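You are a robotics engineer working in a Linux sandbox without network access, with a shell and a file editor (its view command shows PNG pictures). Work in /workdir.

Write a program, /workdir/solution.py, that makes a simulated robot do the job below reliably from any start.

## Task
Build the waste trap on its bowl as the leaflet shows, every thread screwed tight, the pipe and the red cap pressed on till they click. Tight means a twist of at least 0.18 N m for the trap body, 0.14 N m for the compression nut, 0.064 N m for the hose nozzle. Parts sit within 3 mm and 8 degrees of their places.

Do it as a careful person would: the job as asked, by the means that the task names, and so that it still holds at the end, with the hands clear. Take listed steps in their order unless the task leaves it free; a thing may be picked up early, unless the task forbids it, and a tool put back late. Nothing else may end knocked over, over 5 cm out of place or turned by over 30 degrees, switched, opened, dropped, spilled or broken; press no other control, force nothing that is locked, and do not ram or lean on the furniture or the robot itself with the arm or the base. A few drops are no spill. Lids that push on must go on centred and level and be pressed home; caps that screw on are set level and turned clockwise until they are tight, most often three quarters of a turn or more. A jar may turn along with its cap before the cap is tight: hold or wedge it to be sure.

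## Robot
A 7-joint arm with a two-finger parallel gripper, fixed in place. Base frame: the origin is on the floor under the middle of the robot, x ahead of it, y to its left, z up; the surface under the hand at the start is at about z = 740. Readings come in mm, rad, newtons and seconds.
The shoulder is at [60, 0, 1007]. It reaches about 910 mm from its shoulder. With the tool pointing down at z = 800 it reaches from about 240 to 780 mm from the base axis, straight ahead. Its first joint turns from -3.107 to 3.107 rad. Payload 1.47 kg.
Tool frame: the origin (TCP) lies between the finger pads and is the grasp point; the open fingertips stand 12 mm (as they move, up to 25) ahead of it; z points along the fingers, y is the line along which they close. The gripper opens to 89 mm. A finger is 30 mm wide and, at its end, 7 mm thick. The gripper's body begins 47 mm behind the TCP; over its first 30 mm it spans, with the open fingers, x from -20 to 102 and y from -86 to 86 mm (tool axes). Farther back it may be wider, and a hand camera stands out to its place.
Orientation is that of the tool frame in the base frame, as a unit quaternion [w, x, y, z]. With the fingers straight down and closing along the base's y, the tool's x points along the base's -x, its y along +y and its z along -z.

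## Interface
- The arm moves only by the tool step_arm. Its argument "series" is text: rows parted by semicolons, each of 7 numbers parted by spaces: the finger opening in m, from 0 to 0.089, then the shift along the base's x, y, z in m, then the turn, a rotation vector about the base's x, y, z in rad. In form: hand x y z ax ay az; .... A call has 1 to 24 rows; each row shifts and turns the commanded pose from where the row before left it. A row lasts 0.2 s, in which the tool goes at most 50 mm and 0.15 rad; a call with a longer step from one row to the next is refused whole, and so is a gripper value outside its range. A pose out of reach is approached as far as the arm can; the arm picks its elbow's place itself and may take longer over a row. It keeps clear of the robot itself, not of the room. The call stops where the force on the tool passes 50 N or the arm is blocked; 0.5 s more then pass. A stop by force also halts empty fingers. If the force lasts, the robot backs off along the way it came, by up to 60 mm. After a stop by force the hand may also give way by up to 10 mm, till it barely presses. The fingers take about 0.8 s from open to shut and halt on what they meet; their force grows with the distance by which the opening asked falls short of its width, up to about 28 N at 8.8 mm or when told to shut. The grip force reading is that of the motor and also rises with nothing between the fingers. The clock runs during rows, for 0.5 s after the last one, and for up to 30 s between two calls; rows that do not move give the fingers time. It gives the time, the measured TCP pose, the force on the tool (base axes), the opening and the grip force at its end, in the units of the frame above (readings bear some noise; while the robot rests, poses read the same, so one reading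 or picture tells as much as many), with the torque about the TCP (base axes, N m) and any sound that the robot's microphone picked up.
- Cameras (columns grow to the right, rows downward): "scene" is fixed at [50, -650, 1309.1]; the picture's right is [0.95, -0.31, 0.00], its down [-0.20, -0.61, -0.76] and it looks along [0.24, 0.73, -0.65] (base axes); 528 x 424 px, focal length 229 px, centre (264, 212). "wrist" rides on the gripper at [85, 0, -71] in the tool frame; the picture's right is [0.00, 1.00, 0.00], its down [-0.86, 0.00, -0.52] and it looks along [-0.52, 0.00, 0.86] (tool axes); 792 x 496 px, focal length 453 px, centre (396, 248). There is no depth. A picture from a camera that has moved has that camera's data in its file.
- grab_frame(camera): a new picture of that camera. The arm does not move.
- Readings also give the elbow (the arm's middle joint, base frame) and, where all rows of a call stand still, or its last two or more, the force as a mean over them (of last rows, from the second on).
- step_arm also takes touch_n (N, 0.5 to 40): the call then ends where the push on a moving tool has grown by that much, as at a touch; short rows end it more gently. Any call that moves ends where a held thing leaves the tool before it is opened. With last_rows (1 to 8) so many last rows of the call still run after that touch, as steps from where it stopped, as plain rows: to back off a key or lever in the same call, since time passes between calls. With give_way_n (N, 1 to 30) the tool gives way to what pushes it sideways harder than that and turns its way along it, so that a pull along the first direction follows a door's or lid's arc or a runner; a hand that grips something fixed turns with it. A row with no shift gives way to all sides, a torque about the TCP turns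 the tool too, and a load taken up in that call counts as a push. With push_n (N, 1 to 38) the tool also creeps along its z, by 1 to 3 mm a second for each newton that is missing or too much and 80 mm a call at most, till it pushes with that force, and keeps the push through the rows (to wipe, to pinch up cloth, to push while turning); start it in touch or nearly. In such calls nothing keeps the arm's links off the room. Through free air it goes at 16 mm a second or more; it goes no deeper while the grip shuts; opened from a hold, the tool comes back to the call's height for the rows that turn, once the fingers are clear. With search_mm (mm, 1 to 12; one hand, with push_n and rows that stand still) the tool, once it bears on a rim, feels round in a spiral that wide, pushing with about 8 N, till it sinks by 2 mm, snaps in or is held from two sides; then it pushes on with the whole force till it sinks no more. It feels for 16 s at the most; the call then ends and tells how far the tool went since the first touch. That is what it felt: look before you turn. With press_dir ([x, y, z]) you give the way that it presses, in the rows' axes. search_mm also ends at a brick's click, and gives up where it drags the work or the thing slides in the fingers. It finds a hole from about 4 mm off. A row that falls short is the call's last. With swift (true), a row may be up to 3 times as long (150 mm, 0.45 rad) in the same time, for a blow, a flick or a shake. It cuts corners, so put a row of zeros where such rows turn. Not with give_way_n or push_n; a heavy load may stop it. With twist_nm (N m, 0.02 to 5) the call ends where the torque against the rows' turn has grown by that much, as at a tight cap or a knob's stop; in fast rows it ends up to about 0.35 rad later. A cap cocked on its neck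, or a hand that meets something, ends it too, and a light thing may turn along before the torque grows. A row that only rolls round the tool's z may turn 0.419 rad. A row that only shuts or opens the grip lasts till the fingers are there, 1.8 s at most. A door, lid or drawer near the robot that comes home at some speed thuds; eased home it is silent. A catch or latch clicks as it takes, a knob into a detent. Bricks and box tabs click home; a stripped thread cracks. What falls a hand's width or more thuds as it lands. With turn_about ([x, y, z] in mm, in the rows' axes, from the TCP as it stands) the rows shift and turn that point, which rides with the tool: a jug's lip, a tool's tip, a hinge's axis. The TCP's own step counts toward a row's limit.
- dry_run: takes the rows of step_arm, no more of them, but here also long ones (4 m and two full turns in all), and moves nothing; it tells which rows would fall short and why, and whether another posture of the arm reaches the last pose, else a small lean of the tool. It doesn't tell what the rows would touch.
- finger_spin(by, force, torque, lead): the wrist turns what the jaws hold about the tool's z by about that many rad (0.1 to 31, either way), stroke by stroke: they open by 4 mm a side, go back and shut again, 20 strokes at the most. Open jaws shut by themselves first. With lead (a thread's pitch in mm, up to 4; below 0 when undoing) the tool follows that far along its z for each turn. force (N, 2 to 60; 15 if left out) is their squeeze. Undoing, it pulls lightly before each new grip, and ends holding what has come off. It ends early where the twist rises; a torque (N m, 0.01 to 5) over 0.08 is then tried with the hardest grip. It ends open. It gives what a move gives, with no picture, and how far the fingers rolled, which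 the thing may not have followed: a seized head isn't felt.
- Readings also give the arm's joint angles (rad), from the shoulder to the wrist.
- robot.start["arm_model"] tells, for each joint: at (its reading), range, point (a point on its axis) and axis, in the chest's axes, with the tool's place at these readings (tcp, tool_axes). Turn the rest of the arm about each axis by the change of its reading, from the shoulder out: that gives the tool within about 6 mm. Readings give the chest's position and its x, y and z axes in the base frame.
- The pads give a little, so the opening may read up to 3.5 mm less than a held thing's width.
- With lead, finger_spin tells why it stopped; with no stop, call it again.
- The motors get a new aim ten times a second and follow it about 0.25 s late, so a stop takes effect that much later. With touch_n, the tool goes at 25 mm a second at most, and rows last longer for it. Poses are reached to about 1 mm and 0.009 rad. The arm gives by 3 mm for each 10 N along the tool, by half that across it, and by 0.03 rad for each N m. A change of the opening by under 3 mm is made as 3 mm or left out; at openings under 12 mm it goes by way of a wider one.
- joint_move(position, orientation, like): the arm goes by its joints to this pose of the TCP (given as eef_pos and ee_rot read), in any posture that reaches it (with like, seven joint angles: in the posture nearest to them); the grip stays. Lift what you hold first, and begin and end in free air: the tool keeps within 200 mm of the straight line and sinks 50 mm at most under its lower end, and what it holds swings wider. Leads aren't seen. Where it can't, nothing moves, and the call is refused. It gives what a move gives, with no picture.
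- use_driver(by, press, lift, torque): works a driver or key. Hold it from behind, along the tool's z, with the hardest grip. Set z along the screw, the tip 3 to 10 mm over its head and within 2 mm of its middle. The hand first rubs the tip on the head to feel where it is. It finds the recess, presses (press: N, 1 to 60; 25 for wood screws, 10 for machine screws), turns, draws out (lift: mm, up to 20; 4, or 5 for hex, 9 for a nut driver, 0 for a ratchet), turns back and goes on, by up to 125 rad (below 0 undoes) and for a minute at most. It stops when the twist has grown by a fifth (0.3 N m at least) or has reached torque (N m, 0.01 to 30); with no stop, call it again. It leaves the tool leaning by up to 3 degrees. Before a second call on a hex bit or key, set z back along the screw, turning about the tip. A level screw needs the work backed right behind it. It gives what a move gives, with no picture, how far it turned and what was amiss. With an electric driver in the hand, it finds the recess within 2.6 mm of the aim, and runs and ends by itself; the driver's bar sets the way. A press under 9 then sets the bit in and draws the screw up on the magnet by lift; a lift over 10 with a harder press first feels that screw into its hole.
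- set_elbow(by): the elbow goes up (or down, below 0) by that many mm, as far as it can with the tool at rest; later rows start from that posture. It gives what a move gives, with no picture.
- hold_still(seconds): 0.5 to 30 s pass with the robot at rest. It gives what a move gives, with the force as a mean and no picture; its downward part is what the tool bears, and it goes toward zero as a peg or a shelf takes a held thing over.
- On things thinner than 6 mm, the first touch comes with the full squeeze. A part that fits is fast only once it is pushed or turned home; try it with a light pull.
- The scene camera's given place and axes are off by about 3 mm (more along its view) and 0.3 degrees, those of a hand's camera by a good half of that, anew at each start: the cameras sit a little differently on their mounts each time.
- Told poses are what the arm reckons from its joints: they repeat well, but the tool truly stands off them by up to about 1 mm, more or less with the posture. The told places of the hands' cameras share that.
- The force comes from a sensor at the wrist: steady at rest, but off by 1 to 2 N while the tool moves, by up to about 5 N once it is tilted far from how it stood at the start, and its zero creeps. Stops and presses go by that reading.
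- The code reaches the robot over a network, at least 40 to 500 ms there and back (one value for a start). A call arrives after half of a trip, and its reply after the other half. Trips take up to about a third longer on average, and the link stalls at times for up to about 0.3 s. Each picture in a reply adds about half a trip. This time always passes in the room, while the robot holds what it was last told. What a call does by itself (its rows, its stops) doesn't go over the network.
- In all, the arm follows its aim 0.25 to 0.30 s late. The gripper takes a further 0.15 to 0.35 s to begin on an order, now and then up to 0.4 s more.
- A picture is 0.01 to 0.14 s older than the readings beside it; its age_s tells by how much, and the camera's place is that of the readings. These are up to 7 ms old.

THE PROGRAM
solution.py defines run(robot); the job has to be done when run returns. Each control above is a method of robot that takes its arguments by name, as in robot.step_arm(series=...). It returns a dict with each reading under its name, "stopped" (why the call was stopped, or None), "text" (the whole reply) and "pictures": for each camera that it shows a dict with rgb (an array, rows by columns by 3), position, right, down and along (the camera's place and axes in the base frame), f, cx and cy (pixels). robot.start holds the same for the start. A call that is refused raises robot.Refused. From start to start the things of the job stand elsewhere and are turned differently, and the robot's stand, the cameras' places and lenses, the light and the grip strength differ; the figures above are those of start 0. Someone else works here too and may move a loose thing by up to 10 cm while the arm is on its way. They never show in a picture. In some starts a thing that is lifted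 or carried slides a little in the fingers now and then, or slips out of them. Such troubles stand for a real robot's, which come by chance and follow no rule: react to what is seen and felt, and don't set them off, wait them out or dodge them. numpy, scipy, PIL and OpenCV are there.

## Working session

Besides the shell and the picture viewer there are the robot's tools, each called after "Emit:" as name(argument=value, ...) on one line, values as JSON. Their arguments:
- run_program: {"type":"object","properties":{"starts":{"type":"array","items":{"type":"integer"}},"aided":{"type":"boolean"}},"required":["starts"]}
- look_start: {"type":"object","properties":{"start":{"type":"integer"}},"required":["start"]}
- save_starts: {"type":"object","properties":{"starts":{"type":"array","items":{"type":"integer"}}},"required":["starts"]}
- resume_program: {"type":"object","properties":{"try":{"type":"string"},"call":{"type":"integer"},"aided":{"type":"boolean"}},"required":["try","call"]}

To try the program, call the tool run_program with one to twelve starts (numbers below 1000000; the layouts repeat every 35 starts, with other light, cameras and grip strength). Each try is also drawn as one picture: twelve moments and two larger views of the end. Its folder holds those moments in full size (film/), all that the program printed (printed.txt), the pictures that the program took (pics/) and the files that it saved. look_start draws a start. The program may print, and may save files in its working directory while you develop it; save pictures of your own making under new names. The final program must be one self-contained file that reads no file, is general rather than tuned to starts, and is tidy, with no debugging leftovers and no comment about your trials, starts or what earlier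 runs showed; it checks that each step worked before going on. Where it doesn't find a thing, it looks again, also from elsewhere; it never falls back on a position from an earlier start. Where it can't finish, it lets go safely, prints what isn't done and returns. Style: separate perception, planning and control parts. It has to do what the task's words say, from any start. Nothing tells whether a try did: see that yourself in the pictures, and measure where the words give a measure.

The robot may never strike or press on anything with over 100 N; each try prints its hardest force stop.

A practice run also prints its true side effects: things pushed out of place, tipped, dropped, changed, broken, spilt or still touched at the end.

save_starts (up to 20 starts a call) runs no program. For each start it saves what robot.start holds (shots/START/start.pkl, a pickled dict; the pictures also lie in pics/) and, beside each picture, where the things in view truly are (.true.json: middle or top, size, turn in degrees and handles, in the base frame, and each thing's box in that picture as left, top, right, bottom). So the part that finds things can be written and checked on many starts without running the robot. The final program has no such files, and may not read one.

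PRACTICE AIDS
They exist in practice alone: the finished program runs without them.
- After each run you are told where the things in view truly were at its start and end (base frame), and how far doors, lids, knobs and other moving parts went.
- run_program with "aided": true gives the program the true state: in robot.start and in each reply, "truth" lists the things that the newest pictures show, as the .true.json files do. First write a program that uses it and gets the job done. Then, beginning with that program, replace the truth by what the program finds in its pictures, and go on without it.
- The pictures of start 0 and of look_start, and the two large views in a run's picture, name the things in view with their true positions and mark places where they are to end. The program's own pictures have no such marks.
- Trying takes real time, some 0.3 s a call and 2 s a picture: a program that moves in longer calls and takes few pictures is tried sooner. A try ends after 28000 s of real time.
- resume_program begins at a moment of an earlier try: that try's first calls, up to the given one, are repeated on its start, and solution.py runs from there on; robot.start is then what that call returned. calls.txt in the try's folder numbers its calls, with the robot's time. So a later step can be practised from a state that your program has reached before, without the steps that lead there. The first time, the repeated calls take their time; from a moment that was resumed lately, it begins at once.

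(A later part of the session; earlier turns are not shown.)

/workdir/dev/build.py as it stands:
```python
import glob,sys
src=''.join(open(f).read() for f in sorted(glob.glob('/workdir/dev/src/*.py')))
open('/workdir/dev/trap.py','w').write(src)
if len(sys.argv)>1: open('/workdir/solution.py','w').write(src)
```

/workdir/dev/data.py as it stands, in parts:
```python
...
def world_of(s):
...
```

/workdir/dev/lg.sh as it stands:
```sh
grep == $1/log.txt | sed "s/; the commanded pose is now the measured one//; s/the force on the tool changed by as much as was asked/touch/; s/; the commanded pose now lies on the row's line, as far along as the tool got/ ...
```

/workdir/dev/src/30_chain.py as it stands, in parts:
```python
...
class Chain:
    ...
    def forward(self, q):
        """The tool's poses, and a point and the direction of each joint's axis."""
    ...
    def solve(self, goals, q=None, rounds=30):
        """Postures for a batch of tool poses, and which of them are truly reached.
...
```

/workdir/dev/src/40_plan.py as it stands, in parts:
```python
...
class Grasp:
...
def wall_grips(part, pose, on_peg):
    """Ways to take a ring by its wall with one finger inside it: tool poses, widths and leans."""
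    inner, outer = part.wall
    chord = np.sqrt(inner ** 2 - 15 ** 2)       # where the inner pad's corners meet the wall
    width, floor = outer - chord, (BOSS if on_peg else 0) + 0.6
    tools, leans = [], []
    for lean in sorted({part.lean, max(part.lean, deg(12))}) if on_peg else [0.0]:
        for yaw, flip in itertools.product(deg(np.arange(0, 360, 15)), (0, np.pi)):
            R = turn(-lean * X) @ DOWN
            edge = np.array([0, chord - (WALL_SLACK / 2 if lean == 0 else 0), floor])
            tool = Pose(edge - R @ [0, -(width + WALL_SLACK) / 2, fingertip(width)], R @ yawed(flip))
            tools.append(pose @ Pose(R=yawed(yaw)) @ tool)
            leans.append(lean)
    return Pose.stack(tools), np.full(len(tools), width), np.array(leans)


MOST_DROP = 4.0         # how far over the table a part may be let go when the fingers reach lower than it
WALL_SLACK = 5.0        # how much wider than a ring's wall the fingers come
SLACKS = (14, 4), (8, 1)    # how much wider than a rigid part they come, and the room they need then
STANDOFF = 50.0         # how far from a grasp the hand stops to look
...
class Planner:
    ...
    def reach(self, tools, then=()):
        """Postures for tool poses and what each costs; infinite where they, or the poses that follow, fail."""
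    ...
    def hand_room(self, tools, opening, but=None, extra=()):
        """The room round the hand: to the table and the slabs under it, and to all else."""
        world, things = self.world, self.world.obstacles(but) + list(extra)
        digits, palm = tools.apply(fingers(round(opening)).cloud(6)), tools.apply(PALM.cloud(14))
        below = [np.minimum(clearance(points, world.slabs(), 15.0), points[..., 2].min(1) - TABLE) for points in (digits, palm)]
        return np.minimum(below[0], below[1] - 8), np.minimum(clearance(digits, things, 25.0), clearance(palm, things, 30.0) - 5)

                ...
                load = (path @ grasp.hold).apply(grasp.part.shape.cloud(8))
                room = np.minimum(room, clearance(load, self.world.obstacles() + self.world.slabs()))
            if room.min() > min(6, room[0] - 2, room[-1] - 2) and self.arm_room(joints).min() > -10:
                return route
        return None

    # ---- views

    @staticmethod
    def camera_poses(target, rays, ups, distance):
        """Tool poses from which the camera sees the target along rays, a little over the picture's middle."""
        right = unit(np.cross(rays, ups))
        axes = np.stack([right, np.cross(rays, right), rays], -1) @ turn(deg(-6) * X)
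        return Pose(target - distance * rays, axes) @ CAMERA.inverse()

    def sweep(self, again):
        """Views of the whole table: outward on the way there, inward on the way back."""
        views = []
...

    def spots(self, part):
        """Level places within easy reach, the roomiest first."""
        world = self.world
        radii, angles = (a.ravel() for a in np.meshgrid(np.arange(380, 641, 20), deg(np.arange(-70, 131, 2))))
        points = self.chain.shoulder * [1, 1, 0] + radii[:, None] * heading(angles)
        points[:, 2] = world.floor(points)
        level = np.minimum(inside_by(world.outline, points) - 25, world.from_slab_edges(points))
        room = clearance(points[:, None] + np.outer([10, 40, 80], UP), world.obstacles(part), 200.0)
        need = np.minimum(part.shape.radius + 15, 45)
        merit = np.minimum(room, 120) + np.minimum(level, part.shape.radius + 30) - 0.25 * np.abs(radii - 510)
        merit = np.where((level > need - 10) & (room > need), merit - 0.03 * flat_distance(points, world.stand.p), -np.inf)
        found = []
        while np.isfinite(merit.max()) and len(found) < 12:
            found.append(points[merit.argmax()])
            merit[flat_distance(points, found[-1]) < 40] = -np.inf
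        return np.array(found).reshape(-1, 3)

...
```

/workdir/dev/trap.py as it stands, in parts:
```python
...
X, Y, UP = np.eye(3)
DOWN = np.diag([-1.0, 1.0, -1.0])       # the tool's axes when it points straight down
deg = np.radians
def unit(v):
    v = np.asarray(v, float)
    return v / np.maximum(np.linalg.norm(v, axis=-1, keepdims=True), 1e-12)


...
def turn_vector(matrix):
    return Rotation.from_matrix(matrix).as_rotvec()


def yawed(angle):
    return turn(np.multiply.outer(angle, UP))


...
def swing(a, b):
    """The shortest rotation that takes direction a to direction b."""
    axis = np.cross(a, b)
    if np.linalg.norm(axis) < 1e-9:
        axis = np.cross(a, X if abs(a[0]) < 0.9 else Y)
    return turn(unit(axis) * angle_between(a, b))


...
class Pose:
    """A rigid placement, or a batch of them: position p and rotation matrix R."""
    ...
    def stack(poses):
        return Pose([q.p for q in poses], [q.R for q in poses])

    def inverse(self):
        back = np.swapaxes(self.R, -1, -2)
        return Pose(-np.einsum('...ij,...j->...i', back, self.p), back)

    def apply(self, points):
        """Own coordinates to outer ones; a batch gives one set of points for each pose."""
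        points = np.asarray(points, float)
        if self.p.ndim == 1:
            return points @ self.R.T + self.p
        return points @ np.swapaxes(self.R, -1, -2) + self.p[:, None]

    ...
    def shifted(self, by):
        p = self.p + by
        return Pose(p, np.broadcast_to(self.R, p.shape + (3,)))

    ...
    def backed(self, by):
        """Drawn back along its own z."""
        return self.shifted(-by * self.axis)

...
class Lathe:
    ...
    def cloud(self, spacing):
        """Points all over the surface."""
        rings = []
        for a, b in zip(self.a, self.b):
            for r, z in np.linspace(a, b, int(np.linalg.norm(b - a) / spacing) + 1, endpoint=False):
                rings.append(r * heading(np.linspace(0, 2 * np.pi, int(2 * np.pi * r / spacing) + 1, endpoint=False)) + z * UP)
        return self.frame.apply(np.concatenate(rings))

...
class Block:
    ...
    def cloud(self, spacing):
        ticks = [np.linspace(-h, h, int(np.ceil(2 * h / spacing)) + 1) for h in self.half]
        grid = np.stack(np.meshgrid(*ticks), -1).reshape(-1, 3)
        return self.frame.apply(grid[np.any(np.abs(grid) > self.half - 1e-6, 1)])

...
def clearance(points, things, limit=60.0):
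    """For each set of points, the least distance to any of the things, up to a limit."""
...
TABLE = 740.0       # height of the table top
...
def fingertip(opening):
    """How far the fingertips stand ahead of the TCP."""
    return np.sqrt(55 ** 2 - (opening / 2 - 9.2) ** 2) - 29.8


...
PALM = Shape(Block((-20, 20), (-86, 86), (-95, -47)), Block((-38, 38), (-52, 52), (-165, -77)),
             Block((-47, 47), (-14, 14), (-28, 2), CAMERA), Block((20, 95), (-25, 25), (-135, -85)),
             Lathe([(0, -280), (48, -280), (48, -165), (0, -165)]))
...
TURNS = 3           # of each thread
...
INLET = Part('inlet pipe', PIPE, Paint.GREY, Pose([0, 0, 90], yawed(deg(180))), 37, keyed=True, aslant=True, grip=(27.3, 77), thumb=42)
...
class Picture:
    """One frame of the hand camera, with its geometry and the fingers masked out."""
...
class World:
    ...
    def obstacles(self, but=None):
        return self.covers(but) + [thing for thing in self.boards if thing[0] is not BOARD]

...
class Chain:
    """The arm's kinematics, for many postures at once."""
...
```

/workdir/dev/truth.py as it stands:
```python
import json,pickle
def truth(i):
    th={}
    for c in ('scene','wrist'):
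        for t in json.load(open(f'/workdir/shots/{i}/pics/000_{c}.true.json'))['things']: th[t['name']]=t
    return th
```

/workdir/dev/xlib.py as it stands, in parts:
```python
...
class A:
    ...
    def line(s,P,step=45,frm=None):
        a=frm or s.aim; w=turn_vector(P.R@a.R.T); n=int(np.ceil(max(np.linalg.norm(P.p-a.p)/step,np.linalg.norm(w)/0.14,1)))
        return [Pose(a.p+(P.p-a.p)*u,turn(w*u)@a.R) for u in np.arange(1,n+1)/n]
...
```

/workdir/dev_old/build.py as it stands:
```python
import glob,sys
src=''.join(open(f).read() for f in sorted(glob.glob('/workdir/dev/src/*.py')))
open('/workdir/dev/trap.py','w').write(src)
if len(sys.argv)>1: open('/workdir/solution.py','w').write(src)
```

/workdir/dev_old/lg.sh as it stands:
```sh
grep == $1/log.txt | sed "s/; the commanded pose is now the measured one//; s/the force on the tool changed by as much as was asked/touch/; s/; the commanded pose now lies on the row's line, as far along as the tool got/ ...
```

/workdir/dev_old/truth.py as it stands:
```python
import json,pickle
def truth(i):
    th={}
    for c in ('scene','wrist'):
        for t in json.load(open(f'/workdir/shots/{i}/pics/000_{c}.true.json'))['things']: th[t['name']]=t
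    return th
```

```bash
cd /workdir; sed -n 8,45p runs/015_start8/solution.py | cut -c1-260; sh dev/lg.sh runs/015_start8 200 | head -12; tail -5 runs/016_start8/calls.txt | cut -c1-200; cat runs/016_start8/printed.txt | head
```

```text
        hold,p=inhand(a,shape,hold,name)
        if np.linalg.norm(guess(a,'trap bowl stand').p-B.p)<5: break
    return hold,bowl(a,p,[(shape,a.pose@hold)])
def ring(a,lean):
    n,shape='sealing ring',SEALING_RING; a.g=15; roll=22
    P,yw=seen(a,n,shape,60)
    T=tool(P.p+[0,0,2],yw); out=T.R[:,1]; E=T.p+out*19.6
    R=turn(-T.R[:,0]*deg(roll))@T.R
    if R[2,1]>0: R=turn(T.R[:,0]*deg(roll))@T.R
    T=Pose(E+R[:,1]*4-R[:,2]*tip(9),R)
    a.go(T.shifted([0,0,12])); a.go(T.shifted([0,0,2]),step=3); a.go(T.shifted([0,0,-5]),step=1,touch_n=1.5); say('   touch',a.pose.p-T.p)
    a.by([0,0,0.6]); a.grip(4); hold=a.pose.inverse()@P; a.by([0,0,20],step=5); a.by([0,0,30])
    hold,_=inhand(a,shape,hold,'r0',(1.5,1,0.05,0.1))
    P=a.pose@hold; R=swing(P.axis,UP)@P.R; R=yawed(bearing(guess(a,'trap bowl stand').p)-bearing(P.p))@R
    side=unit(((Pose(P.p,R)@hold.inverse()).apply([0,0,25])-P.p)*[1,1,0]); R=turn(np.cross(side,UP)*deg(lean))@R
    hold,B=hover(a,shape,hold,61+15,lambda B:R,'r1'); P=a.pose@hold
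    a.by(B.p+[0,0,66]-P.p,step=5); a.still(1); shot(a,'r2'); a.by([0,0,-14],step=1,touch_n=1.5); shot(a,'r3'); say('== down',a.w,a.f,tr(a.truth[n]))
    a.grip(15); shot(a,'r4'); say('== open',tr(a.truth[n])); a.by([0,0,40]); shot(a,'r5'); say('== end',tr(a.truth[n]))
def body(a,dyaw):
    n,shape='trap body',BODY; a.g=70
    P,yw=seen(a,n,shape,70+50)
    a.go(tool(P.p+[0,0,56+tip(49.6)],yw),step=15); a.still(1); a.grip(0); hold=a.pose.inverse()@P; a.by([0,0,20],step=10)
    hold,_=inhand(a,shape,hold,'b0'); rel=a.pose.R.T@P.R
    hold,B=hover(a,shape,hold,61+25,lambda B:tool(B.p,bearing(B.p-[60,0,0])+deg(dyaw)).R@rel,'b1'); P=a.pose@hold
    a.by(B.p+[0,0,66]-P.p,step=5); a.still(1); a.by([0,0,-20],step=1.5,touch_n=4); shot(a,'b2'); say('== down',a.pose.p,(a.pose@hold).p-B.p,a.f,tr(a.truth[n]),tr(a.truth['trap bowl stand']))
    for k in range(7):
        r=a.rows([a.aim.turned(yawed(-deg(10*i)),a.aim.p) for i in range(1,5)],'turn',push_n=8,twist_nm=0.25); shot(a,f'b{k+3}')
        say('== turn',a.pose.p,a.q[6],a.f,r['wrist_torque'],r['stopped'],tr(a.truth[n]),tr(a.truth['trap bowl stand'])[:2])
        if r['stopped']: break
def run(robot):
    a=setup(robot)
    ring(a,{8:0,12:4,14:7,7:4}[a.st]); body(a,{8:150,12:150,14:150,7:120}[a.st])
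== seen sealing ring [161.99 488.77 765.95] -41.0 0.49 ([162.0, 489.0, 768.0], -41.0, 0, [766.0, 770.0])
== hold [ -0.41 -21.96  34.11] was [ -0.31 -21.3   34.2 ] tilt 1.0 0.26
== hold [ -0.83 -21.81  33.53] was [ -0.41 -21.96  34.11] tilt 1.1 0.37
== bowl [357.65 353.   740.38] 0.55 [358. 354. 740.]
== down 6.8 [-1.  -0.6  2. ] ([358.0, 354.0, 795.0], -68.0, 11, [786.0, 805.0])
== open ([358.0, 354.0, 795.0], -68.0, 11, [786.0, 805.0])
== end ([358.0, 354.0, 795.0], -68.0, 11, [786.0, 805.0])
== seen trap body [308.83 606.84 752.46] 149.7 0.54 ([298.0, 614.0, 787.0], 60.0, 0, [752.0, 822.0])
== hold [-0.49  0.12 79.36] was [-0.23 -0.48 79.04] tilt 0.0 0.53
== hold [ 0.93  0.09 79.36] was [-0.49  0.12 79.36] tilt 0.6 0.28
== bowl [357.58 353.23 740.38] 0.62 [358. 354. 740.]
== down [358.2 355.  879.4] [-0.08  1.25 59.65] [ 0.1  0.  -0.2] ([360.0, 341.0, 835.0], -170.0, 2, [799.0, 871.0]) ([358.0, 354.0, 770.0], 7.0, 0, [740.0, 801.0])
48 57.0 s grab_frame
49 110.4 s finger_spin
50 110.6 s grab_frame
51 136.3 s finger_spin
52 136.4 s grab_frame
```

```bash
cd /workdir; cat > dev/src/50_control.py <<'E'


# ======================================================================================
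# Control
# ======================================================================================

class Setback(Exception):
    """A step didn't work out, and things have to be looked at anew."""


class Arm:
    """The robot's controls, in terms of poses."""

    def __init__(self, robot):
        self.robot, self.clicks = robot, 0
        self.read(robot.start)
        self.opening = self.width

    def read(self, reply):
        w, *vector = reply['ee_rot']
        self.pose = Pose(reply['eef_pos'], Rotation.from_quat([*vector, w]).as_matrix())
        self.q, self.width = np.array(reply['joint angles']), reply['grip_width']
        self.force, self.torque = np.array(reply.get('mean force', reply['force'])), np.array(reply['wrist_torque'])

    def call(self, control, **arguments):
        reply = getattr(self.robot, control)(**arguments)
        heard = ' '.join(line for line in reply['text'].splitlines() if line.startswith('heard'))
        self.clicks += 'snap' in heard or 'click' in heard
        if 'eef_pos' in reply:
            self.read(reply)
        return reply

    def step(self, rows, **options):
        """Runs rows of a shift and a turn each. Gives why it was stopped, or None."""
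        lines = [' '.join(f'{x:.6f}' for x in (self.opening / 1000, *np.divide(row[:3], 1000), *row[3:])) for row in rows]
        for first in range(0, len(lines), 24):
            reply = self.call('step_arm', series='; '.join(lines[first:first + 24]), **options)
            if reply['stopped']:
                return reply['stopped']
            if 'out of reach' in reply['text']:
                return 'out of reach'
        return None

    def follow(self, poses, **options):
        """Goes through poses from where the tool truly is, a row for each."""
        return self.step([np.r_[b.p - a.p, turn_vector(b.R @ a.R.T)] for a, b in zip([self.pose, *poses], poses)], **options)

    def glide(self, goal, stride=25.0, **options):
        """Goes straight to a pose, so many mm a row."""
        change = np.r_[goal.p - self.pose.p, turn_vector(goal.R @ self.pose.R.T)]
        count = int(max(np.linalg.norm(change[:3]) / stride, np.linalg.norm(change[3:]) / 0.1)) + 1
        return self.step([change / count] * count, **options)

    def shift(self, by, stride=25.0, **options):
        return self.glide(self.pose.shifted(by), stride, **options)

    def settle(self, goal):
        """Takes out what is left of the way to a pose."""
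        for _ in range(3):
            if np.linalg.norm(goal.p - self.pose.p) < 0.45 and np.linalg.norm(turn_vector(goal.R @ self.pose.R.T)) < 0.006:
                break
            self.glide(goal, 3)

    def rest(self, rows=2):
        self.step(np.zeros((rows, 6)))
        return self.force

    def set_opening(self, opening):
        if abs(opening - self.opening) > 0.1:
            self.opening = min(opening, 89.0)
            self.rest(1)

    def go_by_joints(self, tool, q):
        *vector, w = Rotation.from_matrix(tool.R).as_quat()
        try:
            return self.call('joint_move', position=tool.p.tolist(), orientation=[w, *vector], like=q.tolist())['stopped']
        except self.robot.Refused as refusal:
            return str(refusal)

    def frame(self):
        return self.call('grab_frame', camera='wrist')['pictures']['wrist']


class Hand:
    """What the arm does with things: carrying, gripping, setting down, screwing and pressing."""

    ROLL_LIMIT = 2.9        # of the last joint
    REGRIP = 9.0            # how much wider than a part the fingers open between two strokes

    def __init__(self, arm, planner):
        self.arm, self.planner, self.world = arm, planner, planner.world
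        self.grasp = None

    # ---- moving

    def travel(self, tool, q=None):
        """Goes to a tool pose by a way that is clear of everything."""
        arm, planner = self.arm, self.planner
        q = planner.chain.solve(Pose.stack([tool]))[0][0] if q is None else q
        route = planner.route(arm.q, q, arm.opening, self.grasp)
        if route is None:
            raise Setback('there is no clear way')
        for posture in route:
            stop = arm.go_by_joints(tool if posture is route[-1] else planner.chain.forward(posture)[0][0], posture)
            self.check_hold()
            if stop:
                raise Setback(f'the arm was stopped on its way: {stop}')

    def picture(self):
        self.arm.rest(1)
        return Picture(self.arm.frame(), self.world.lens, self.arm.pose, self.arm.width)

    def withdraw(self, by=STANDOFF):
        self.arm.glide(self.arm.pose.backed(12), 4)
        self.arm.glide(self.arm.pose.backed(by - 12))

    # ---- gripping

    def holds(self, grasp):
        least = self.arm.opening + 1.5 if grasp.part.ring else grasp.width - 4
        return least < self.arm.width < grasp.width + 2.5

    def check_hold(self):
        if self.grasp and not self.holds(self.grasp):
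            part, pose = self.grasp.part, self.arm.pose @ self.grasp.hold
            self.world.loose[part], self.grasp = Pose([*pose.p[:2], TABLE]), None
            raise Setback(f'the {part.name} left the fingers')

    def close_on(self, grasp, pose):
        """Goes in from the standoff and shuts the fingers on a part."""
        arm, tool = self.arm, grasp.tool(pose)
        near = tool.shifted(8 * UP) if grasp.part.ring else tool.backed(22)
        arm.glide(near, 10)
        arm.settle(near)
        if grasp.part.ring:
            arm.glide(tool.shifted(-4 * UP), 0.8, touch_n=1.5)
            missed = arm.pose.p[2] > tool.p[2] + 3
            arm.shift(0.6 * UP)
        else:
            missed = arm.glide(tool, 3, touch_n=5) and np.linalg.norm(arm.pose.p - tool.p) > 2.5
        if not missed:
            arm.set_opening(grasp.width - WALL_SQUEEZE if grasp.part.ring else 0)
        if missed or not self.holds(grasp):
            arm.set_opening(grasp.opening)
            self.withdraw()
            raise Setback(f'the fingers missed the {grasp.part.name}')
        self.grasp = Grasp(grasp.part, grasp.hold if grasp.part.ring else arm.pose.inverse() @ pose, grasp.width, grasp.opening)

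    def lift(self):
        """Draws the part off its peg, if it is on one, and up."""
        arm, pose = self.arm, self.arm.pose @ self.grasp.hold
        self.world.loose.pop(self.grasp.part, None)
        arm.shift(30 * (pose.axis if self.grasp.part is INLET and pose.tilt < deg(20) else UP), 4)
        arm.shift(10 * UP)
        self.check_hold()

    def let_go(self):
        self.arm.set_opening(self.grasp.opening)
        self.grasp = None
        self.withdraw()

    def set_down(self, rest):
        """Lowers the held part onto the table till it, or a finger, touches, and lets go."""
        arm, grasp = self.arm, self.grasp
        tool = grasp.tool(rest)
        arm.glide(tool.shifted((MOST_DROP + 5) * UP), 10)
        arm.glide(tool.shifted(-5 * UP), 1, touch_n=2)
        self.world.loose[grasp.part] = rest
        self.let_go()

    # ---- pressing

    def press(self, force, floor, till_click=False):
        """Pushes straight down in small steps, up to a force or till the TCP is down at a height, and eases off.

        The arm yields aslant under a load, so each step leads against that, and gives way to any push from the side.
        Gives the greatest force.
        """
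        arm = self.arm
        zero, start, clicks = arm.rest(), arm.pose, arm.clicks
        slant, asked, most = self.planner.chain.yielding(arm.q), np.zeros(6), 0.0
        for _ in range(70):
            load = arm.force - zero
            most = max(most, load[2])
            if load[2] > force or arm.pose.p[2] < floor or (till_click and arm.clicks > clicks):
                break
            depth = np.clip(0.45 * (force - load[2]), 0.7, 2.0)
            row = np.r_[0.25 * load[:2], 0, turn_vector(start.R @ arm.pose.R.T)]
            row[:3] -= depth * (slant if load[2] > 1 else UP)
            asked += row
            if arm.step([row]):
                return most
        strain = asked - np.r_[arm.pose.p - start.p, 0, 0, 0]
        count = int(np.linalg.norm(strain[:3]) / 5) + 1
        arm.step([-strain / count] * count)
        return most

    def touch_down(self, tool, force, reach):
        """Comes down on a tool pose from a little over it till something is felt, or by a reach past it."""
        arm, over = self.arm, tool.shifted(5 * UP)
        arm.glide(over, 8)
        arm.settle(over)
        arm.shift(-(5 + reach) * UP, 1, touch_n=force)
        return arm.pose.p[2] - tool.p[2]

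    # ---- screwing

    def turn_by(self, angle, stride, axis, lead, **options):
        """Turns the hand about an upright axis, clockwise from above, and sinks by the lead (mm for each rad)."""
        count = int(abs(angle) / stride - 1e-6) + 1
        start, roll = self.arm.pose, self.arm.q[6]
        poses = [start.turned(yawed(-a), axis).shifted(-lead * a * UP) for a in angle * np.arange(1, count + 1) / count]
        stop = self.arm.follow(poses, **options)
        return self.arm.q[6] - roll, stop

    def regrip(self, axis, roll):
        """Opens, rolls the last joint back, and grips again with the TCP on the axis."""
        arm, grasp = self.arm, self.grasp
        arm.set_opening(grasp.width + self.REGRIP)
        arm.glide(Pose([*axis[:2], arm.pose.p[2]], swing(arm.pose.axis, -UP) @ arm.pose.R))
        centred = arm.pose.turned(yawed(arm.q[6] - roll), arm.pose.p)
        self.turn_by(roll - arm.q[6], 0.4, arm.pose.p, 0)
        arm.settle(Pose([*axis[:2], centred.p[2]], swing(centred.axis, -UP) @ centred.R))
        arm.set_opening(0)
        self.check_hold()

    def screw(self):
        """Screws the held part on, stroke by stroke, and tightens it. Gives the twist reached."""
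        arm, part = self.arm, self.grasp.part
        axis, lead = (arm.pose @ self.grasp.hold).p, part.thread / (2 * np.pi * TURNS)
        low, high = self.planner.free_roll(arm.pose, arm.q, self.grasp, self.ROLL_LIMIT)
        turned, feeling, twist = 0.0, False, 0.0
        while turned < 2 * np.pi * (TURNS + 1):
            if arm.q[6] > high - 0.45:
                self.regrip(axis, low)
            brisk = 0 if feeling else min(2 * np.pi * TURNS - 0.5 - turned, high - arm.q[6])
            if brisk > 0.1:
                done, feeling = self.turn_by(brisk, 0.25, axis, lead, twist_nm=part.twist)
            else:
                done, stop = self.turn_by(min(0.96, high - 0.35 - arm.q[6]), 0.04, axis, lead, twist_nm=0.05)
                twist = self.tighten(axis, part.twist) if stop else 0.0
            if twist > 0.75 * part.twist:
                break
            turned += max(done, 0.05)
        return twist

    def tighten(self, axis, wanted):
        """Turns on degree by degree till the twist at rest is as wanted, or grows no more. Gives that twist."""
        twists = []
        for _ in range(16):
            self.turn_by(deg(1.2), 1, axis, 0)
            twists.append(self.arm.torque[2])
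            if twists[-1] > wanted:
                self.arm.rest(1)
                twists[-1] = (twists[-1] + self.arm.torque[2]) / 2
                if twists[-1] > wanted:
                    return twists[-1]
            if len(twists) > 4 and min(twists[-5:]) > 0.75 * wanted:
                break
        return np.median(twists[-3:])
E
python3 - <<'E'
s=open('/workdir/dev/src/30_chain.py').read()
s=s.replace('''    @staticmethod
    def stretch(''','''    def yielding(self, q):
        """The way in which the TCP yields to an upward force, for each mm that it rises."""
        tool, points, axes = self.forward(q)
        J = np.cross(axes[0], tool.p - points[0])
        return J.T @ J[:, 2] / (J[:, 2] @ J[:, 2])

    @staticmethod
    def stretch(''')
open('/workdir/dev/src/30_chain.py','w').write(s)
s=open('/workdir/dev/src/40_plan.py').read()
s=s.replace('''            edge = np.array([0, chord - (WALL_SLACK / 2 if lean == 0 else 0), floor])
            tool = Pose(edge - R @ [0, -(width + WALL_SLACK) / 2, fingertip(width)], R @ yawed(flip))
''','''            tool = Pose([0, chord + 0.4, floor] - R @ [0, 0.85 - width / 2, fingertip(width)], R @ yawed(flip))
''')
s=s.replace("WALL_SLACK = 5.0 ","WALL_SQUEEZE = 5.5      # how much narrower than a ring's wall the fingers are told to shut\nWALL_SLACK = 5.5 ")
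s=s.replace('''    def spots(self''','''    def from_above(self, part, opening, height):
        """The best tool pose straight over a part's seat with the fingertips at a height over its foot, or None."""
        seat = self.world.seat(part)
        tools = Pose(np.tile(seat.p + (height + fingertip(opening)) * UP, (24, 1)), yawed(deg(np.arange(0, 360, 15))) @ DOWN)
        room = self.hand_room(tools, opening, part)[1]
        cost = self.reach(tools.backed(STANDOFF), [tools])[1] + 0.05 * (room.max() - room)
        return tools[cost.argmin()] if np.isfinite(cost.min()) else None

    def free_roll(self, tool, q, grasp, limit):
        """The range of the last joint over which the hand can turn without touching anything."""
        rolls = np.linspace(-limit, limit, 59)
        tools = Pose(np.tile(tool.p - grasp.part.thread * UP, (len(rolls), 1)), yawed(q[6] - rolls) @ tool.R)
        palms = tools.apply(PALM.cloud(14))
        barred = rolls[clearance(palms, self.world.obstacles(grasp.part)) < 12]
        return max([-limit, *barred[barred < q[6]] + 0.1]), min([limit, *barred[barred > q[6]] - 0.1])

    def spots(self''')
open('/workdir/dev/src/40_plan.py','w').write(s)
E
cd /workdir; python3 dev/build.py; python3 - <<'E'
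import sys; sys.path.insert(0,'/workdir/dev')
from data import *
w,ch=world_of(0)
for r in (380,450,550,650):
    q,ok=ch.solve(Pose.stack([Pose([60+r,0,940],DOWN)])); print(r,ch.yielding(q[0]))
E
grep -h "heard" runs/*/log.txt | sed 's/.*heard/heard/' | cut -c1-60 | sort | uniq -c; grep -h -o "stopped[^]]*" runs/*/log.txt | sed 's/[0-9.]\+/N/g' | cut -c1-140 | sort | uniq -c | sort -rn | head
```

```text
380 [ 0.61 -0.    1.  ]
450 [ 0.52 -0.    1.  ]
550 [ 0.4 -0.   1. ]
650 [ 0.29 -0.    1.  ]
      1 heard: snap']
      1 heard: snap'] ([278.0, 415.0, 875.0], 170.0, 0, [829.0, 920.
     74 stopped in row N: the force on the tool changed by as much as was asked; the commanded pose now lies on the row's line, as far along as the 
     67 stopped in row N: the held thing left the tool; the commanded pose is now the measured one'
      5 stopped: the jaws are shut, and hold nothing'
      4 stopped in row N: the torque grew by the amount asked; the commanded pose is now the measured one'
      3 stopped: the twist at the wrist rose to the torque asked for'
      1 stopped: the grip shut on nothing'
      1 stopped', 'text', 'taken', 'truth', 'pictures'
```

Emit:
run_program(starts=[8,14], aided=true)

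```text
start 8: the program ran to its end; ended at 2759 s after 1386 calls; force stops 0; side effects: none; picture: runs/026_start8/film.png
truly, at the start (base frame, mm): trap bowl stand middle [358.0, 354.0, 770.0], turned 7.0 degrees; sealing ring middle [162.0, 489.0, 768.0], turned -41.0 degrees; compression washer middle [87.0, 555.0, 769.0], turned -41.0 degrees; flat washer middle [520.0, 72.0, 768.0], turned -49.0 degrees; trap body middle [298.0, 614.0, 787.0], turned 60.0 degrees; compression nut middle [121.0, 666.0, 761.0], turned -167.0 degrees; inlet pipe middle [587.0, 200.0, 797.0], turned -49.0 degrees; hose nozzle middle [609.0, 84.0, 769.0], turned -46.0 degrees; blanking cap middle [553.0, 325.0, 758.0], turned -112.0 degrees; trap leaflet middle [567.0, 585.0, 873.0], turned -49.0 degrees; inlet parts board middle [533.0, 164.0, 759.0], turned -49.0 degrees
truly, at the end (base frame, mm): trap bowl stand middle [358.0, 354.0, 770.0], turned 7.0 degrees; sealing ring middle [359.0, 355.0, 788.0], turned -82.0 degrees; compression washer middle [87.0, 555.0, 769.0], turned -41.0 degrees; flat washer middle [520.0, 72.0, 768.0], turned -49.0 degrees; trap body middle [298.0, 614.0, 787.0], turned 60.0 degrees; compression nut middle [121.0, 666.0, 761.0], turned -167.0 degrees; inlet pipe middle [587.0, 200.0, 797.0], turned -49.0 degrees; hose nozzle middle [609.0, 84.0, 769.0], turned -46.0 degrees; blanking cap middle [553.0, 325.0, 758.0], turned -112.0 degrees
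sealing ring: the sealing ring left the fingers
sealing ring: the sealing ring is not to be seen
sealing ring: the sealing ring is not to be seen
sealing ring: the sealing ring is not to be seen
sealing ring: the sealing ring is not to be seen
sealing ring: the sealing ring is not to be seen
sealing ring: the sealing ring is not to be seen
sealing ring: the sealing ring is not to be seen
Not done: sealing ring, trap body, compression washer, compression nut, inlet pipe, hose nozzle, red cap, flat washer.

start 14: the program ran to its end; ended at 2756 s after 1386 calls; force stops 0; side effects: none; picture: runs/026_start14/film.png
truly, at the start (base frame, mm): trap bowl stand middle [301.0, 327.0, 770.0], turned -49.0 degrees; sealing ring middle [97.0, 448.0, 768.0], turned -47.0 degrees; compression washer middle [29.0, 522.0, 769.0], turned -47.0 degrees; flat washer middle [484.0, 37.0, 768.0], turned -50.0 degrees; trap body middle [260.0, 550.0, 787.0], turned -63.0 degrees; compression nut middle [98.0, 666.0, 761.0], turned 159.0 degrees; inlet pipe middle [554.0, 163.0, 797.0], turned -50.0 degrees; hose nozzle middle [484.0, 140.0, 769.0], turned -63.0 degrees; blanking cap middle [489.0, 242.0, 758.0], turned -71.0 degrees; trap parts board middle [115.0, 533.0, 754.0], turned -47.0 degrees; trap leaflet middle [470.0, 602.0, 873.0], turned -48.0 degrees; inlet parts board middle [499.0, 128.0, 759.0], turned -50.0 degrees
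truly, at the end (base frame, mm): trap bowl stand middle [301.0, 327.0, 770.0], turned -49.0 degrees; sealing ring middle [300.0, 327.0, 788.0], turned -79.0 degrees; compression washer middle [29.0, 522.0, 769.0], turned -47.0 degrees; flat washer middle [484.0, 37.0, 768.0], turned -50.0 degrees; trap body middle [260.0, 550.0, 787.0], turned -63.0 degrees; compression nut middle [98.0, 666.0, 761.0], turned 159.0 degrees; inlet pipe middle [554.0, 163.0, 797.0], turned -50.0 degrees; hose nozzle middle [484.0, 140.0, 769.0], turned -63.0 degrees; blanking cap middle [489.0, 242.0, 758.0], turned -71.0 degrees
sealing ring: the sealing ring left the fingers
sealing ring: the sealing ring is not to be seen
sealing ring: the sealing ring is not to be seen
sealing ring: the sealing ring is not to be seen
sealing ring: the sealing ring is not to be seen
sealing ring: the sealing ring is not to be seen
sealing ring: the sealing ring is not to be seen
sealing ring: the sealing ring is not to be seen
Not done: sealing ring, trap body, compression washer, compression nut, inlet pipe, hose nozzle, red cap, flat washer.
```

```bash
cd /workdir; head -150 runs/026_start8/log.txt | grep -v "^#.*step_1 .*w=88" | cut -c1-220 | head -110
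```

```text
== ======== sealing ring call 0 cpu 0
== locate(sealing ring) #0 t=0
==   survey() #1 t=1
#2 joint  p=[ 410.4 -350.5 1159.8] tl=43.9 j7=0.01 F=[ 0.4 -0.2  0. ] T=[0.0, 0.05, -0.01] w=88.7/89 ff=0.0 
#5 joint  p=[ 526.2 -170.7 1159.2] tl=44.3 j7=0.01 F=[0.3 0.1 0.1] T=[-0.02, 0.04, 0.0] w=88.7/89 ff=0.1 
#8 joint  p=[ 553.9   43.5 1159.4] tl=44.1 j7=-0.01 F=[ 0.5 -0.2  0.1] T=[-0.01, 0.08, 0.04] w=88.7/89 ff=0.1 
#11 joint  p=[ 489.7  248.4 1159. ] tl=44.0 j7=0.01 F=[ 0.3 -0.2  0.3] T=[-0.01, 0.06, 0.03] w=88.7/89 ff=0.2 
#14 joint  p=[ 344.6  405.9 1160.2] tl=44.0 j7=-0.01 F=[0.3 0.1 0. ] T=[-0.02, 0.03, 0.02] w=88.7/89 ff=0.1 
#17 joint  p=[ 147.1  488.4 1159.6] tl=44.3 j7=-0.02 F=[0.2 0.  0.2] T=[-0.02, 0.03, 0.03] w=88.7/89 ff=0.0 
#20 joint  p=[ -68.4  479.4 1159.2] tl=44.1 j7=-0.02 F=[ 0.1 -0.1  0.2] T=[0.0, 0.02, 0.02] w=88.7/89 ff=0.0 
#23 joint  p=[  60.3  420.8 1110.9] tl=13.2 j7=0.02 F=[-0.1 -0.1  0.2] T=[0.0, 0.0, -0.01] w=88.7/89 ff=0.1 
#26 joint  p=[ 330.   323.1 1111. ] tl=13.0 j7=-0.00 F=[ 0.  -0.1  0.2] T=[-0.01, 0.0, 0.01] w=88.7/89 ff=0.0 
#29 joint  p=[ 474.5   74.3 1111.3] tl=13.1 j7=0.00 F=[0.1 0.  0.1] T=[-0.01, 0.02, 0.01] w=88.7/89 ff=0.0 
#32 joint  p=[ 424.4 -211.7 1111.2] tl=12.8 j7=-0.00 F=[-0.2 -0.1 -0.1] T=[-0.01, -0.02, 0.01] w=88.7/89 ff=0.0 
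==     read_layout([pic1 pic2 pic3 pic4 ..] 88.7) -> True  cpu3
==     search(inlet pipe [pic1 pic2 pic3 pic4 ..]) -> S(<[606.1 180.1 753.5] t3.4 y131.4> o0.88 s0.64 m1.15) mid[587.7 200.4 796.9] true@0:[587.0, 200.0, 797.0] t3 y-49.0 z[749.0, 844.0] cpu9
==     search(trap body [pic1 pic2 pic3 pic4 ..]) -> S(<[309.5 608.3 752.6] t0.0 y149.9> o0.90 s0.51 m1.26) mid[298.2 614.8 787.6] true@0:[298.0, 614.0, 787.0] t0 y60.0 z[752.0, 822.0] cpu12
==     search(compression nut [pic1 pic2 pic3 pic4 ..]) -> S(<[121.3 666.1 752.6] t0.0 y12.1> o0.91 s0.63 m1.53) mid[121.4 666.1 761.6] true@0:[121.0, 666.0, 761.0] t0 y-167.0 z[752.0, 770.0]
==     search(hose nozzle [pic1 pic2 pic3 pic4 ..]) -> S(<[610.3  84.2 752.1] t0.0 y8.1> o0.82 s0.60 m1.32) mid[610.3  84.2 769.1] true@0:[609.0, 84.0, 769.0] t0 y-46.0 z[752.0, 786.0]
==     search(red cap [pic1 pic2 pic3 pic4 ..]) -> S(<[553.8 325.8 751.9] t0.0 y-2.1> o0.98 s0.80 m1.32) mid[553.8 325.8 758.4] true@1:[553.0, 325.0, 758.0] t0 y-112.0 z[752.0, 765.0]
==     search(sealing ring [pic1 pic2 pic3 pic4 ..]) -> S(<[162.6 489.8 765.4] t0.0 y-3.4> o0.83 s0.67 m1.54) mid[162.7 489.8 767.4] true@0:[162.0, 489.0, 768.0] t0 y-41.0 z[766.0, 770.0]
==     search(flat washer [pic1 pic2 pic3 pic4 ..]) -> S(<[520.4  72.8 765.8] t0.0 y-8.0> o0.91 s0.75 m1.42) mid[520.4  72.8 767.8] true@0:[520.0, 72.0, 768.0] t0 y-49.0 z[766.0, 770.0]
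==     search(compression washer [pic1 pic2 pic3 pic4 ..]) -> S(<[ 86.9 555.6 766. ] t0.0 y2.0> o0.94 s0.61 m1.51) mid[ 86.9 555.6 769.5] true@0:[87.0, 555.0, 769.0] t0 y-41.0 z[766.0, 773.0]
#35 joint  p=[172.8 539.1 934.7] tl=11.0 j7=0.01 F=[ 0.2 -0.1  0.3] T=[0.0, 0.03, 0.0] w=88.7/89 ff=0.1 
#36 joint  p=[172.8 539.  916.3] tl=11.0 j7=0.01 F=[0.1 0.1 0.7] T=[0.0, 0.02, 0.0] w=88.7/89 ff=0.1 
#39 joint  p=[172.9 538.7 934.7] tl=11.0 j7=0.01 F=[-0.3 -0.1 -0.2] T=[0.0, -0.03, 0.03] w=88.7/89 ff=0.0 
#40 joint  p=[179.6 468.3 940.5] tl=9.2 j7=1.17 F=[-0.2 -0.1  0.2] T=[-0.01, -0.02, 0.01] w=88.7/89 ff=0.2 
#41 joint  p=[179.6 468.3 922.3] tl=9.1 j7=1.16 F=[ 0.  -0.1  0.1] T=[0.01, 0.0, 0.01] w=88.7/89 ff=0.0 
==   search(sealing ring [pic12 pic13]) -> S(<[162.5 489.7 765.4] t0.0 y1.1> o0.81 s0.56 m1.34) mid[162.7 489.7 767.4] true@0:[162.0, 489.0, 768.0] t0 y-41.0 z[766.0, 770.0]
== locate -> <[162.5 489.7 765.4] t0.0 y1.1> 
== transfer(sealing ring <[162.5 489.7 765.4] t0.0 y1.1>) -> T(G(w10/15 <[  0.  -21.2  34.8] t158.0 y106.1>) rest None) 
== pick(G(w10/15 <[  0.  -21.2  34.8] t158.0 y106.1>)) #43 t=80
#44 step_1  p=[179.6 468.1 922.2] tl=9.1 j7=1.16 F=[-0.  -0.1  0.1] T=[0.02, -0.01, 0.0] w=15.0/15 ff=0.1 
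#45 joint  p=[179.7 468.3 947.6] tl=9.1 j7=1.16 F=[ 0.  -0.2  0.5] T=[0.03, 0.0, 0.01] w=15.0/15 ff=0.0 
#46 joint  p=[211.3 504.1 948.7] tl=21.9 j7=-0.74 F=[ 0.  -0.2  0.2] T=[0.03, -0.02, 0.0] w=15.0/15 ff=0.1 
#47 joint  p=[212.  503.7 835.4] tl=22.0 j7=-0.82 F=[ 0.  -0.1 -0.2] T=[0.0, 0.01, 0.03] w=15.0/15 ff=0.1 
#48 step_1  p=[212.1 504.1 835.8] tl=21.9 j7=-0.81 F=[-0.1 -0.1  0.4] T=[0.01, -0.03, 0.02] w=15.0/15 ff=0.1 
==   recheck(sealing ring pic14) -> <[162.3 489.8 765.6] t0.0 y1.1> mid[162.5 489.8 767.6] true@0:[162.0, 489.0, 768.0] t0 y-41.0 z[766.0, 770.0]
#50 step_5  p=[193.  498.4 797.4] tl=22.3 j7=-0.81 F=[ 0.  -0.3  0.5] T=[0.04, -0.02, 0.0] w=15.0/15 ff=0.1 
#51 step_1  p=[194.7 498.5 798.6] tl=21.9 j7=-0.82 F=[ 0.  -0.3  0.2] T=[0.03, -0.01, 0.0] w=15.0/15 ff=0.1 
#52 step_1  p=[193.7 499.3 797.5] tl=21.9 j7=-0.82 F=[-0.2 -0.3  0.3] T=[0.04, -0.05, 0.01] w=15.0/15 ff=0.1 
#53 step_1  p=[193.2 498.8 798.8] tl=21.9 j7=-0.81 F=[-0.1 -0.2  0.3] T=[0.03, -0.02, 0.0] w=15.0/15 ff=0.0 
#54 step_17 {'touch_n': 1.5} p=[193.3 498.8 788.4] tl=21.9 j7=-0.82 F=[ 0.  -0.2  0.7] T=[0.01, 0.02, 0.0] w=15.0/15 ff=0.4 ['stopped in row 15: the force on the tool changed by as much as was ask']
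#55 step_1  p=[193.3 498.8 788.4] tl=21.9 j7=-0.82 F=[ 0.  -0.3  0.3] T=[0.02, 0.02, 0.0] w=15.0/15 ff=0.1 
#56 step_1  p=[193.4 498.8 789.5] tl=21.9 j7=-0.82 F=[ 0.  -0.3  0.5] T=[0.02, 0.02, -0.01] w=8.2/4 ff=10.6 
==   close_on(G(w10/15 <[  0.  -21.2  34.8] t158.0 y106.1>) <[162.3 489.8 765.6] t0.0 y1.1>) -> None 
#57 step_8  p=[193.2 498.8 819.2] tl=21.9 j7=-0.80 F=[-0.1  0.   0.1] T=[0.01, -0.01, 0.0] w=8.2/4 ff=10.0 
#58 step_1  p=[193.  498.7 830. ] tl=21.8 j7=-0.80 F=[ 0.  -0.3  0.1] T=[0.04, 0.0, 0.0] w=8.2/4 ff=10.4 
#59 step_1  p=[192.9 498.6 829.6] tl=21.9 j7=-0.80 F=[-0.  -0.3  0.1] T=[0.03, -0.01, 0.0] w=7.5/4 ff=10.2 
==   read_hold(sealing ring <[  0.  -21.2  34.8] t158.0 y106.1> <[192.9 498.6 829.6] t158.1 y106.1> pic15) -> <[  0.4 -22.3  33.9] t158.3 y106.1> true@0:[161.0, 489.0, 808.0] t1 y-41.0 z[805.0, 810.0]
== set_on() #60 t=104
==   hover() #60 t=104
#61 joint  p=[192.9 499.  946.8] tl=21.8 j7=-0.72 F=[-0.2 -0.3  0.1] T=[0.04, -0.04, 0.0] w=7.5/4 ff=10.1 
#62 joint  p=[388.2 341.2 946.4] tl=21.6 j7=-0.67 F=[ 0.2 -0.2  0.3] T=[0.02, 0.01, 0.02] w=7.1/4 ff=8.6 
#63 joint  p=[388.7 340.6 846. ] tl=21.6 j7=-0.74 F=[-0.1 -0.4  0.2] T=[0.05, -0.03, 0.0] w=7.1/4 ff=8.7 
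#64 step_1  p=[388.7 340.7 846. ] tl=21.6 j7=-0.74 F=[-0.1 -0.2  0.3] T=[0.02, 0.0, 0.01] w=7.1/4 ff=9.3 
==     read_hold(sealing ring <[  0.4 -22.3  33.9] t158.3 y106.1> <[388.7 340.7 846. ] t158.4 y67.0> pic16) -> <[ -0.1 -21.1  37.2] t153.8 y106.6> true@0:[358.0, 354.0, 822.0] t7 y-80.0 z[815.0, 828.0]
==     track_stand([pic16] [[ <[358.1 354.1 819.2] t4.6 y-38.0>]]) -> True <[357.6 354.2 739.2] t0.0 y7.0>true@0:[358.0, 354.0, 770.0] t0 y7.0 z[740.0, 801.0]
==   hover -> <[357.6 354.2 785.2] t0.0 y-38.0> 
#66 step_2  p=[388.1 340.5 832.1] tl=22.1 j7=-0.77 F=[ 0.1 -0.3  0.5] T=[0.04, -0.01, 0.01] w=7.1/4 ff=9.2 
#67 step_1  p=[388.9 341.1 831.2] tl=22.4 j7=-0.78 F=[-0.3 -0.4  0.2] T=[0.05, -0.05, 0.0] w=7.1/4 ff=8.9 
#68 step_1  p=[387.9 340.  832. ] tl=22.4 j7=-0.78 F=[0.  0.  0.3] T=[-0.01, -0.01, 0.02] w=7.1/4 ff=9.4 
#69 step_1  p=[388.7 340.7 831. ] tl=22.1 j7=-0.77 F=[-0.2  0.   0.1] T=[0.0, -0.03, 0.01] w=7.1/4 ff=9.1 
#70 step_12 {'touch_n': 1.5} p=[389.5 340.2 822.8] tl=22.1 j7=-0.78 F=[ 1.6 -0.6  1. ] T=[-0.01, -0.06, 0.01] w=3.7/4 ff=0.0 ['stopped in row 12: the force on the tool changed by as much as was ask']
==   touch_down(<[388.3 340.5 826.6] t157.8 y67.0> 1.5 6) -> -3.84 
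== set_on SETBACK the sealing ring left the fingers
== recover() #70 t=118
== locate(sealing ring) #70 t=118
#72 joint  p=[388.7 340.8 951.1] tl=21.9 j7=-0.66 F=[-0.3 -0.1  0.3] T=[0.01, -0.04, 0.0] w=88.7/89 ff=0.1 
#73 joint  p=[391.6 392.2 934.9] tl=11.1 j7=0.01 F=[0.1 0.  0.2] T=[0.02, 0.0, 0.02] w=88.7/89 ff=0.0 
#74 joint  p=[391.2 391.9 890.8] tl=11.2 j7=0.01 F=[ 0.  -0.2  0.3] T=[0.03, 0.0, 0.02] w=88.7/89 ff=0.0 
#77 joint  p=[391.8 390.8 934.9] tl=10.9 j7=0.01 F=[-0.2 -0.5  0.4] T=[0.07, -0.05, 0.0] w=88.7/89 ff=0.0 
#78 joint  p=[363.9 327.  940.2] tl=8.8 j7=1.16 F=[-0.1 -0.1  0.3] T=[0.01, -0.01, 0.0] w=88.7/89 ff=0.0 
#79 joint  p=[363.7 326.7 896.2] tl=8.7 j7=1.16 F=[0.  0.  0.1] T=[0.0, 0.01, 0.01] w=88.7/89 ff=0.1 
==   search(sealing ring [pic17 pic18]) -> S(<[486.2 301.6 766.7] t47.5 y13.9> o0.69 s0.27 m0.65) mid[487.4 300.6 768. ] true@0:[359.0, 355.0, 788.0] t0 y-82.0 z[786.0, 790.0]
#82 joint  p=[363.4 327.3 940.4] tl=8.8 j7=1.16 F=[-0.2 -0.2  0.3] T=[0.02, -0.03, 0.01] w=88.7/89 ff=0.1 
#83 joint  p=[528.6 329.2 934.3] tl=10.8 j7=-0.01 F=[-0.1 -0.1  0.2] T=[0.0, -0.02, 0.02] w=88.7/89 ff=0.0 
#84 joint  p=[528.3 329.2 916.9] tl=10.7 j7=-0.01 F=[0.  0.  0.3] T=[0.01, -0.01, 0.02] w=88.7/89 ff=0.0 
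#87 joint  p=[527.4 328.6 934.6] tl=10.8 j7=-0.01 F=[-0.2 -0.2  0.3] T=[0.02, -0.03, 0.01] w=88.7/89 ff=0.0 
#88 joint  p=[485.5 272.8 940.1] tl=8.8 j7=1.16 F=[-0.1  0.1  0. ] T=[-0.03, -0.01, 0.01] w=88.7/89 ff=0.0 
#89 joint  p=[485.1 273.4 922.5] tl=9.1 j7=1.16 F=[-0.1 -0.1  0.3] T=[0.01, 0.0, 0.03] w=88.7/89 ff=0.1 
==   search(sealing ring [pic19 pic20]) -> None true@0:[359.0, 355.0, 788.0] t0 y-82.0 z[786.0, 790.0]
#92 joint  p=[484.2 273.4 941. ] tl=9.2 j7=1.16 F=[-0.1 -0.4  0.2] T=[0.04, -0.01, 0.01] w=88.7/89 ff=0.1 
#93 joint  p=[ 418.9  367.3 1087.4] tl=9.0 j7=-1.02 F=[-0.1 -0.4  0.3] T=[0.06, 0.0, 0.02] w=88.7/89 ff=0.0 
#96 joint  p=[ 575.   269.2 1088.5] tl=4.5 j7=1.10 F=[-0.3 -0.1  0. ] T=[0.01, -0.04, 0.02] w=88.7/89 ff=0.0 
==   search(sealing ring [pic21 pic22]) -> None true@0:[359.0, 355.0, 788.0] t0 y-82.0 z[786.0, 790.0]
==   survey() #98 t=153
#99 joint  p=[ 509.4 -291.8 1159.1] tl=44.3 j7=-0.00 F=[0.2 0.  0.2] T=[-0.01, 0.03, -0.01] w=88.7/89 ff=0.1 
#102 joint  p=[ 591.1  -74.  1159.1] tl=44.0 j7=0.01 F=[ 0.2 -0.1  0.2] T=[0.0, 0.05, 0.0] w=88.7/89 ff=0.1 
#105 joint  p=[ 572.5  155.8 1159. ] tl=44.0 j7=-0.00 F=[ 0.  -0.3  0.2] T=[0.0, 0.02, 0.04] w=88.7/89 ff=0.0 
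#108 joint  p=[ 458.5  358.2 1159.7] tl=44.3 j7=-0.01 F=[ 0.  -0.1  0.3] T=[-0.01, 0.02, 0.03] w=88.7/89 ff=0.0 
#111 joint  p=[ 269.   493.7 1159.3] tl=44.3 j7=-0.02 F=[-0.1 -0.1  0.5] T=[-0.03, 0.01, -0.01] w=88.7/89 ff=0.1 
#114 joint  p=[  41.4  535.7 1160.1] tl=43.9 j7=-0.02 F=[0.3 0.  0.6] T=[-0.06, 0.01, 0.02] w=88.7/89 ff=0.1 
#117 joint  p=[-181.3  478.4 1159.3] tl=43.9 j7=-0.03 F=[-0.2 -0.3  0.5] T=[-0.01, -0.04, -0.02] w=88.7/89 ff=0.0 
#120 joint  p=[ -35.9  451.  1111.1] tl=13.1 j7=0.01 F=[ 0.  -0.2  0.3] T=[0.01, -0.01, 0.02] w=88.7/89 ff=0.0 
#123 joint  p=[ 277.2  406.4 1110.9] tl=13.3 j7=-0.01 F=[-0.4 -0.7  0.2] T=[0.04, -0.04, 0.0] w=88.7/89 ff=0.1 
#126 joint  p=[ 486.9  174.  1111.4] tl=13.2 j7=0.00 F=[ 0.1 -0.3  0.3] T=[0.03, 0.03, 0.02] w=88.7/89 ff=0.0 
#129 joint  p=[ 498.7 -143.4 1110.7] tl=13.0 j7=0.01 F=[ 0.  -0.3  0.3] T=[0.03, 0.0, 0.01] w=88.7/89 ff=0.1 
==     read_layout([pic23 pic24 pic25 pic26 ..] 88.7) -> True  cpu4
==     search(inlet pipe [pic23 pic24 pic25 pic26 ..]) -> S(<[606.1 179.6 755.2] t3.5 y131.4> o0.90 s0.69 m1.17) mid[587.7 200.  798.6] true@0:[587.0, 200.0, 797.0] t3 y-49.0 z[749.0, 844.0] cpu12
==     search(trap body [pic23 pic24 pic25 pic26 ..]) -> S(<[309.8 608.5 752.5] t0.0 y149.9> o0.92 s0.54 m1.35) mid[298.5 615.  787.5] true@0:[298.0, 614.0, 787.0] t0 y60.0 z[752.0, 822.0] cpu15
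==     search(compression nut [pic23 pic24 pic25 pic26 ..]) -> S(<[121.5 666.2 752.5] t0.0 y0.2> o0.89 s0.62 m1.49) mid[121.6 666.2 761.5] true@0:[121.0, 666.0, 761.0] t0 y-167.0 z[752.0, 770.0] cpu3
==     search(hose nozzle [pic23 pic24 pic25 pic26 ..]) -> S(<[610.1  84.4 752.4] t0.0 y3.7> o0.86 s0.61 m1.37) mid[610.1  84.4 769.4] true@0:[609.0, 84.0, 769.0] t0 y-46.0 z[752.0, 786.0] cpu3
==     search(red cap [pic23 pic24 pic25 pic26 ..]) -> S(<[553.9 322.7 766.7] t155.4 y1.8> o0.96 s0.48 m1.14) mid[553.8 325.4 760.8] true@1:[553.0, 325.0, 758.0] t0 y-112.0 z[752.0, 765.0]
==     search(sealing ring [pic23 pic24 pic25 pic26 ..]) -> None true@0:[359.0, 355.0, 788.0] t0 y-82.0 z[786.0, 790.0]
==     search(flat washer [pic23 pic24 pic25 pic26 ..]) -> S(<[520.5  72.7 765.9] t0.0 y7.2> o0.91 s0.74 m1.42) mid[520.5  72.7 767.9] true@0:[520.0, 72.0, 768.0] t0 y-49.0 z[766.0, 770.0]
==     search(compression washer [pic23 pic24 pic25 pic26 ..]) -> S(<[ 86.9 555.5 766.3] t0.0 y-1.8> o0.95 s0.61 m1.58) mid[ 86.9 555.5 769.8] true@0:[87.0, 555.0, 769.0] t0 y-41.0 z[766.0, 773.0]
==   survey() #131 t=189
#132 joint  p=[ 410.5 -351.  1158.4] tl=43.9 j7=0.01 F=[ 0.2 -0.2  0.2] T=[0.0, 0.05, 0.02] w=88.7/89 ff=0.1 
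#135 joint  p=[ 526.3 -169.3 1159.4] tl=44.0 j7=0.00 F=[ 0.  -0.1  0. ] T=[-0.03, 0.0, 0.01] w=88.7/89 ff=0.1 
```

```bash
cd /workdir; cat > solution.py <<'E'
import sys; sys.path.insert(0,'/workdir/dev')
from trap import *
np.set_printoptions(precision=1,suppress=True,linewidth=200)
def run(robot):
    a=Arm(robot); ch=Chain(robot.start); G=Pose([420,250,950],yawed(0.5)@DOWN); q=ch.solve(Pose.stack([G]))[0][0]
    a.go_by_joints(G,q); aim=G.p.copy(); rng=np.random.default_rng(0); out=open('log.txt','w')
    def e(): return a.pose.p-aim
    def mv(d,n):
        nonlocal aim; a.step([np.r_[d/n,0,0,0]]*n); aim=aim+d
    print('jm',e(),file=out)
    for size,n in ((0.3,1),(1,1),(2,1),(4,1),(10,1),(10,5),(10,12),(40,3)):
        E=[]
        for k in range(8):
            d=unit(rng.normal(size=3))*size; mv(d,n); r=[e()]
            for j in range(3): a.rest(1); r.append(e())
            E.append(r)
        E=np.array(E); print(size,n,'rms by wait',np.sqrt((E**2).sum(2).mean(0)).round(2).tolist(),'first',E[:3,0].round(1).tolist(),'last',E[:3,-1].round(1).tolist(),file=out)
    for k in range(16): mv(np.array([0.15,0,0]),1); print('creep',e(),file=out)
E
```

```text
(no output)
```

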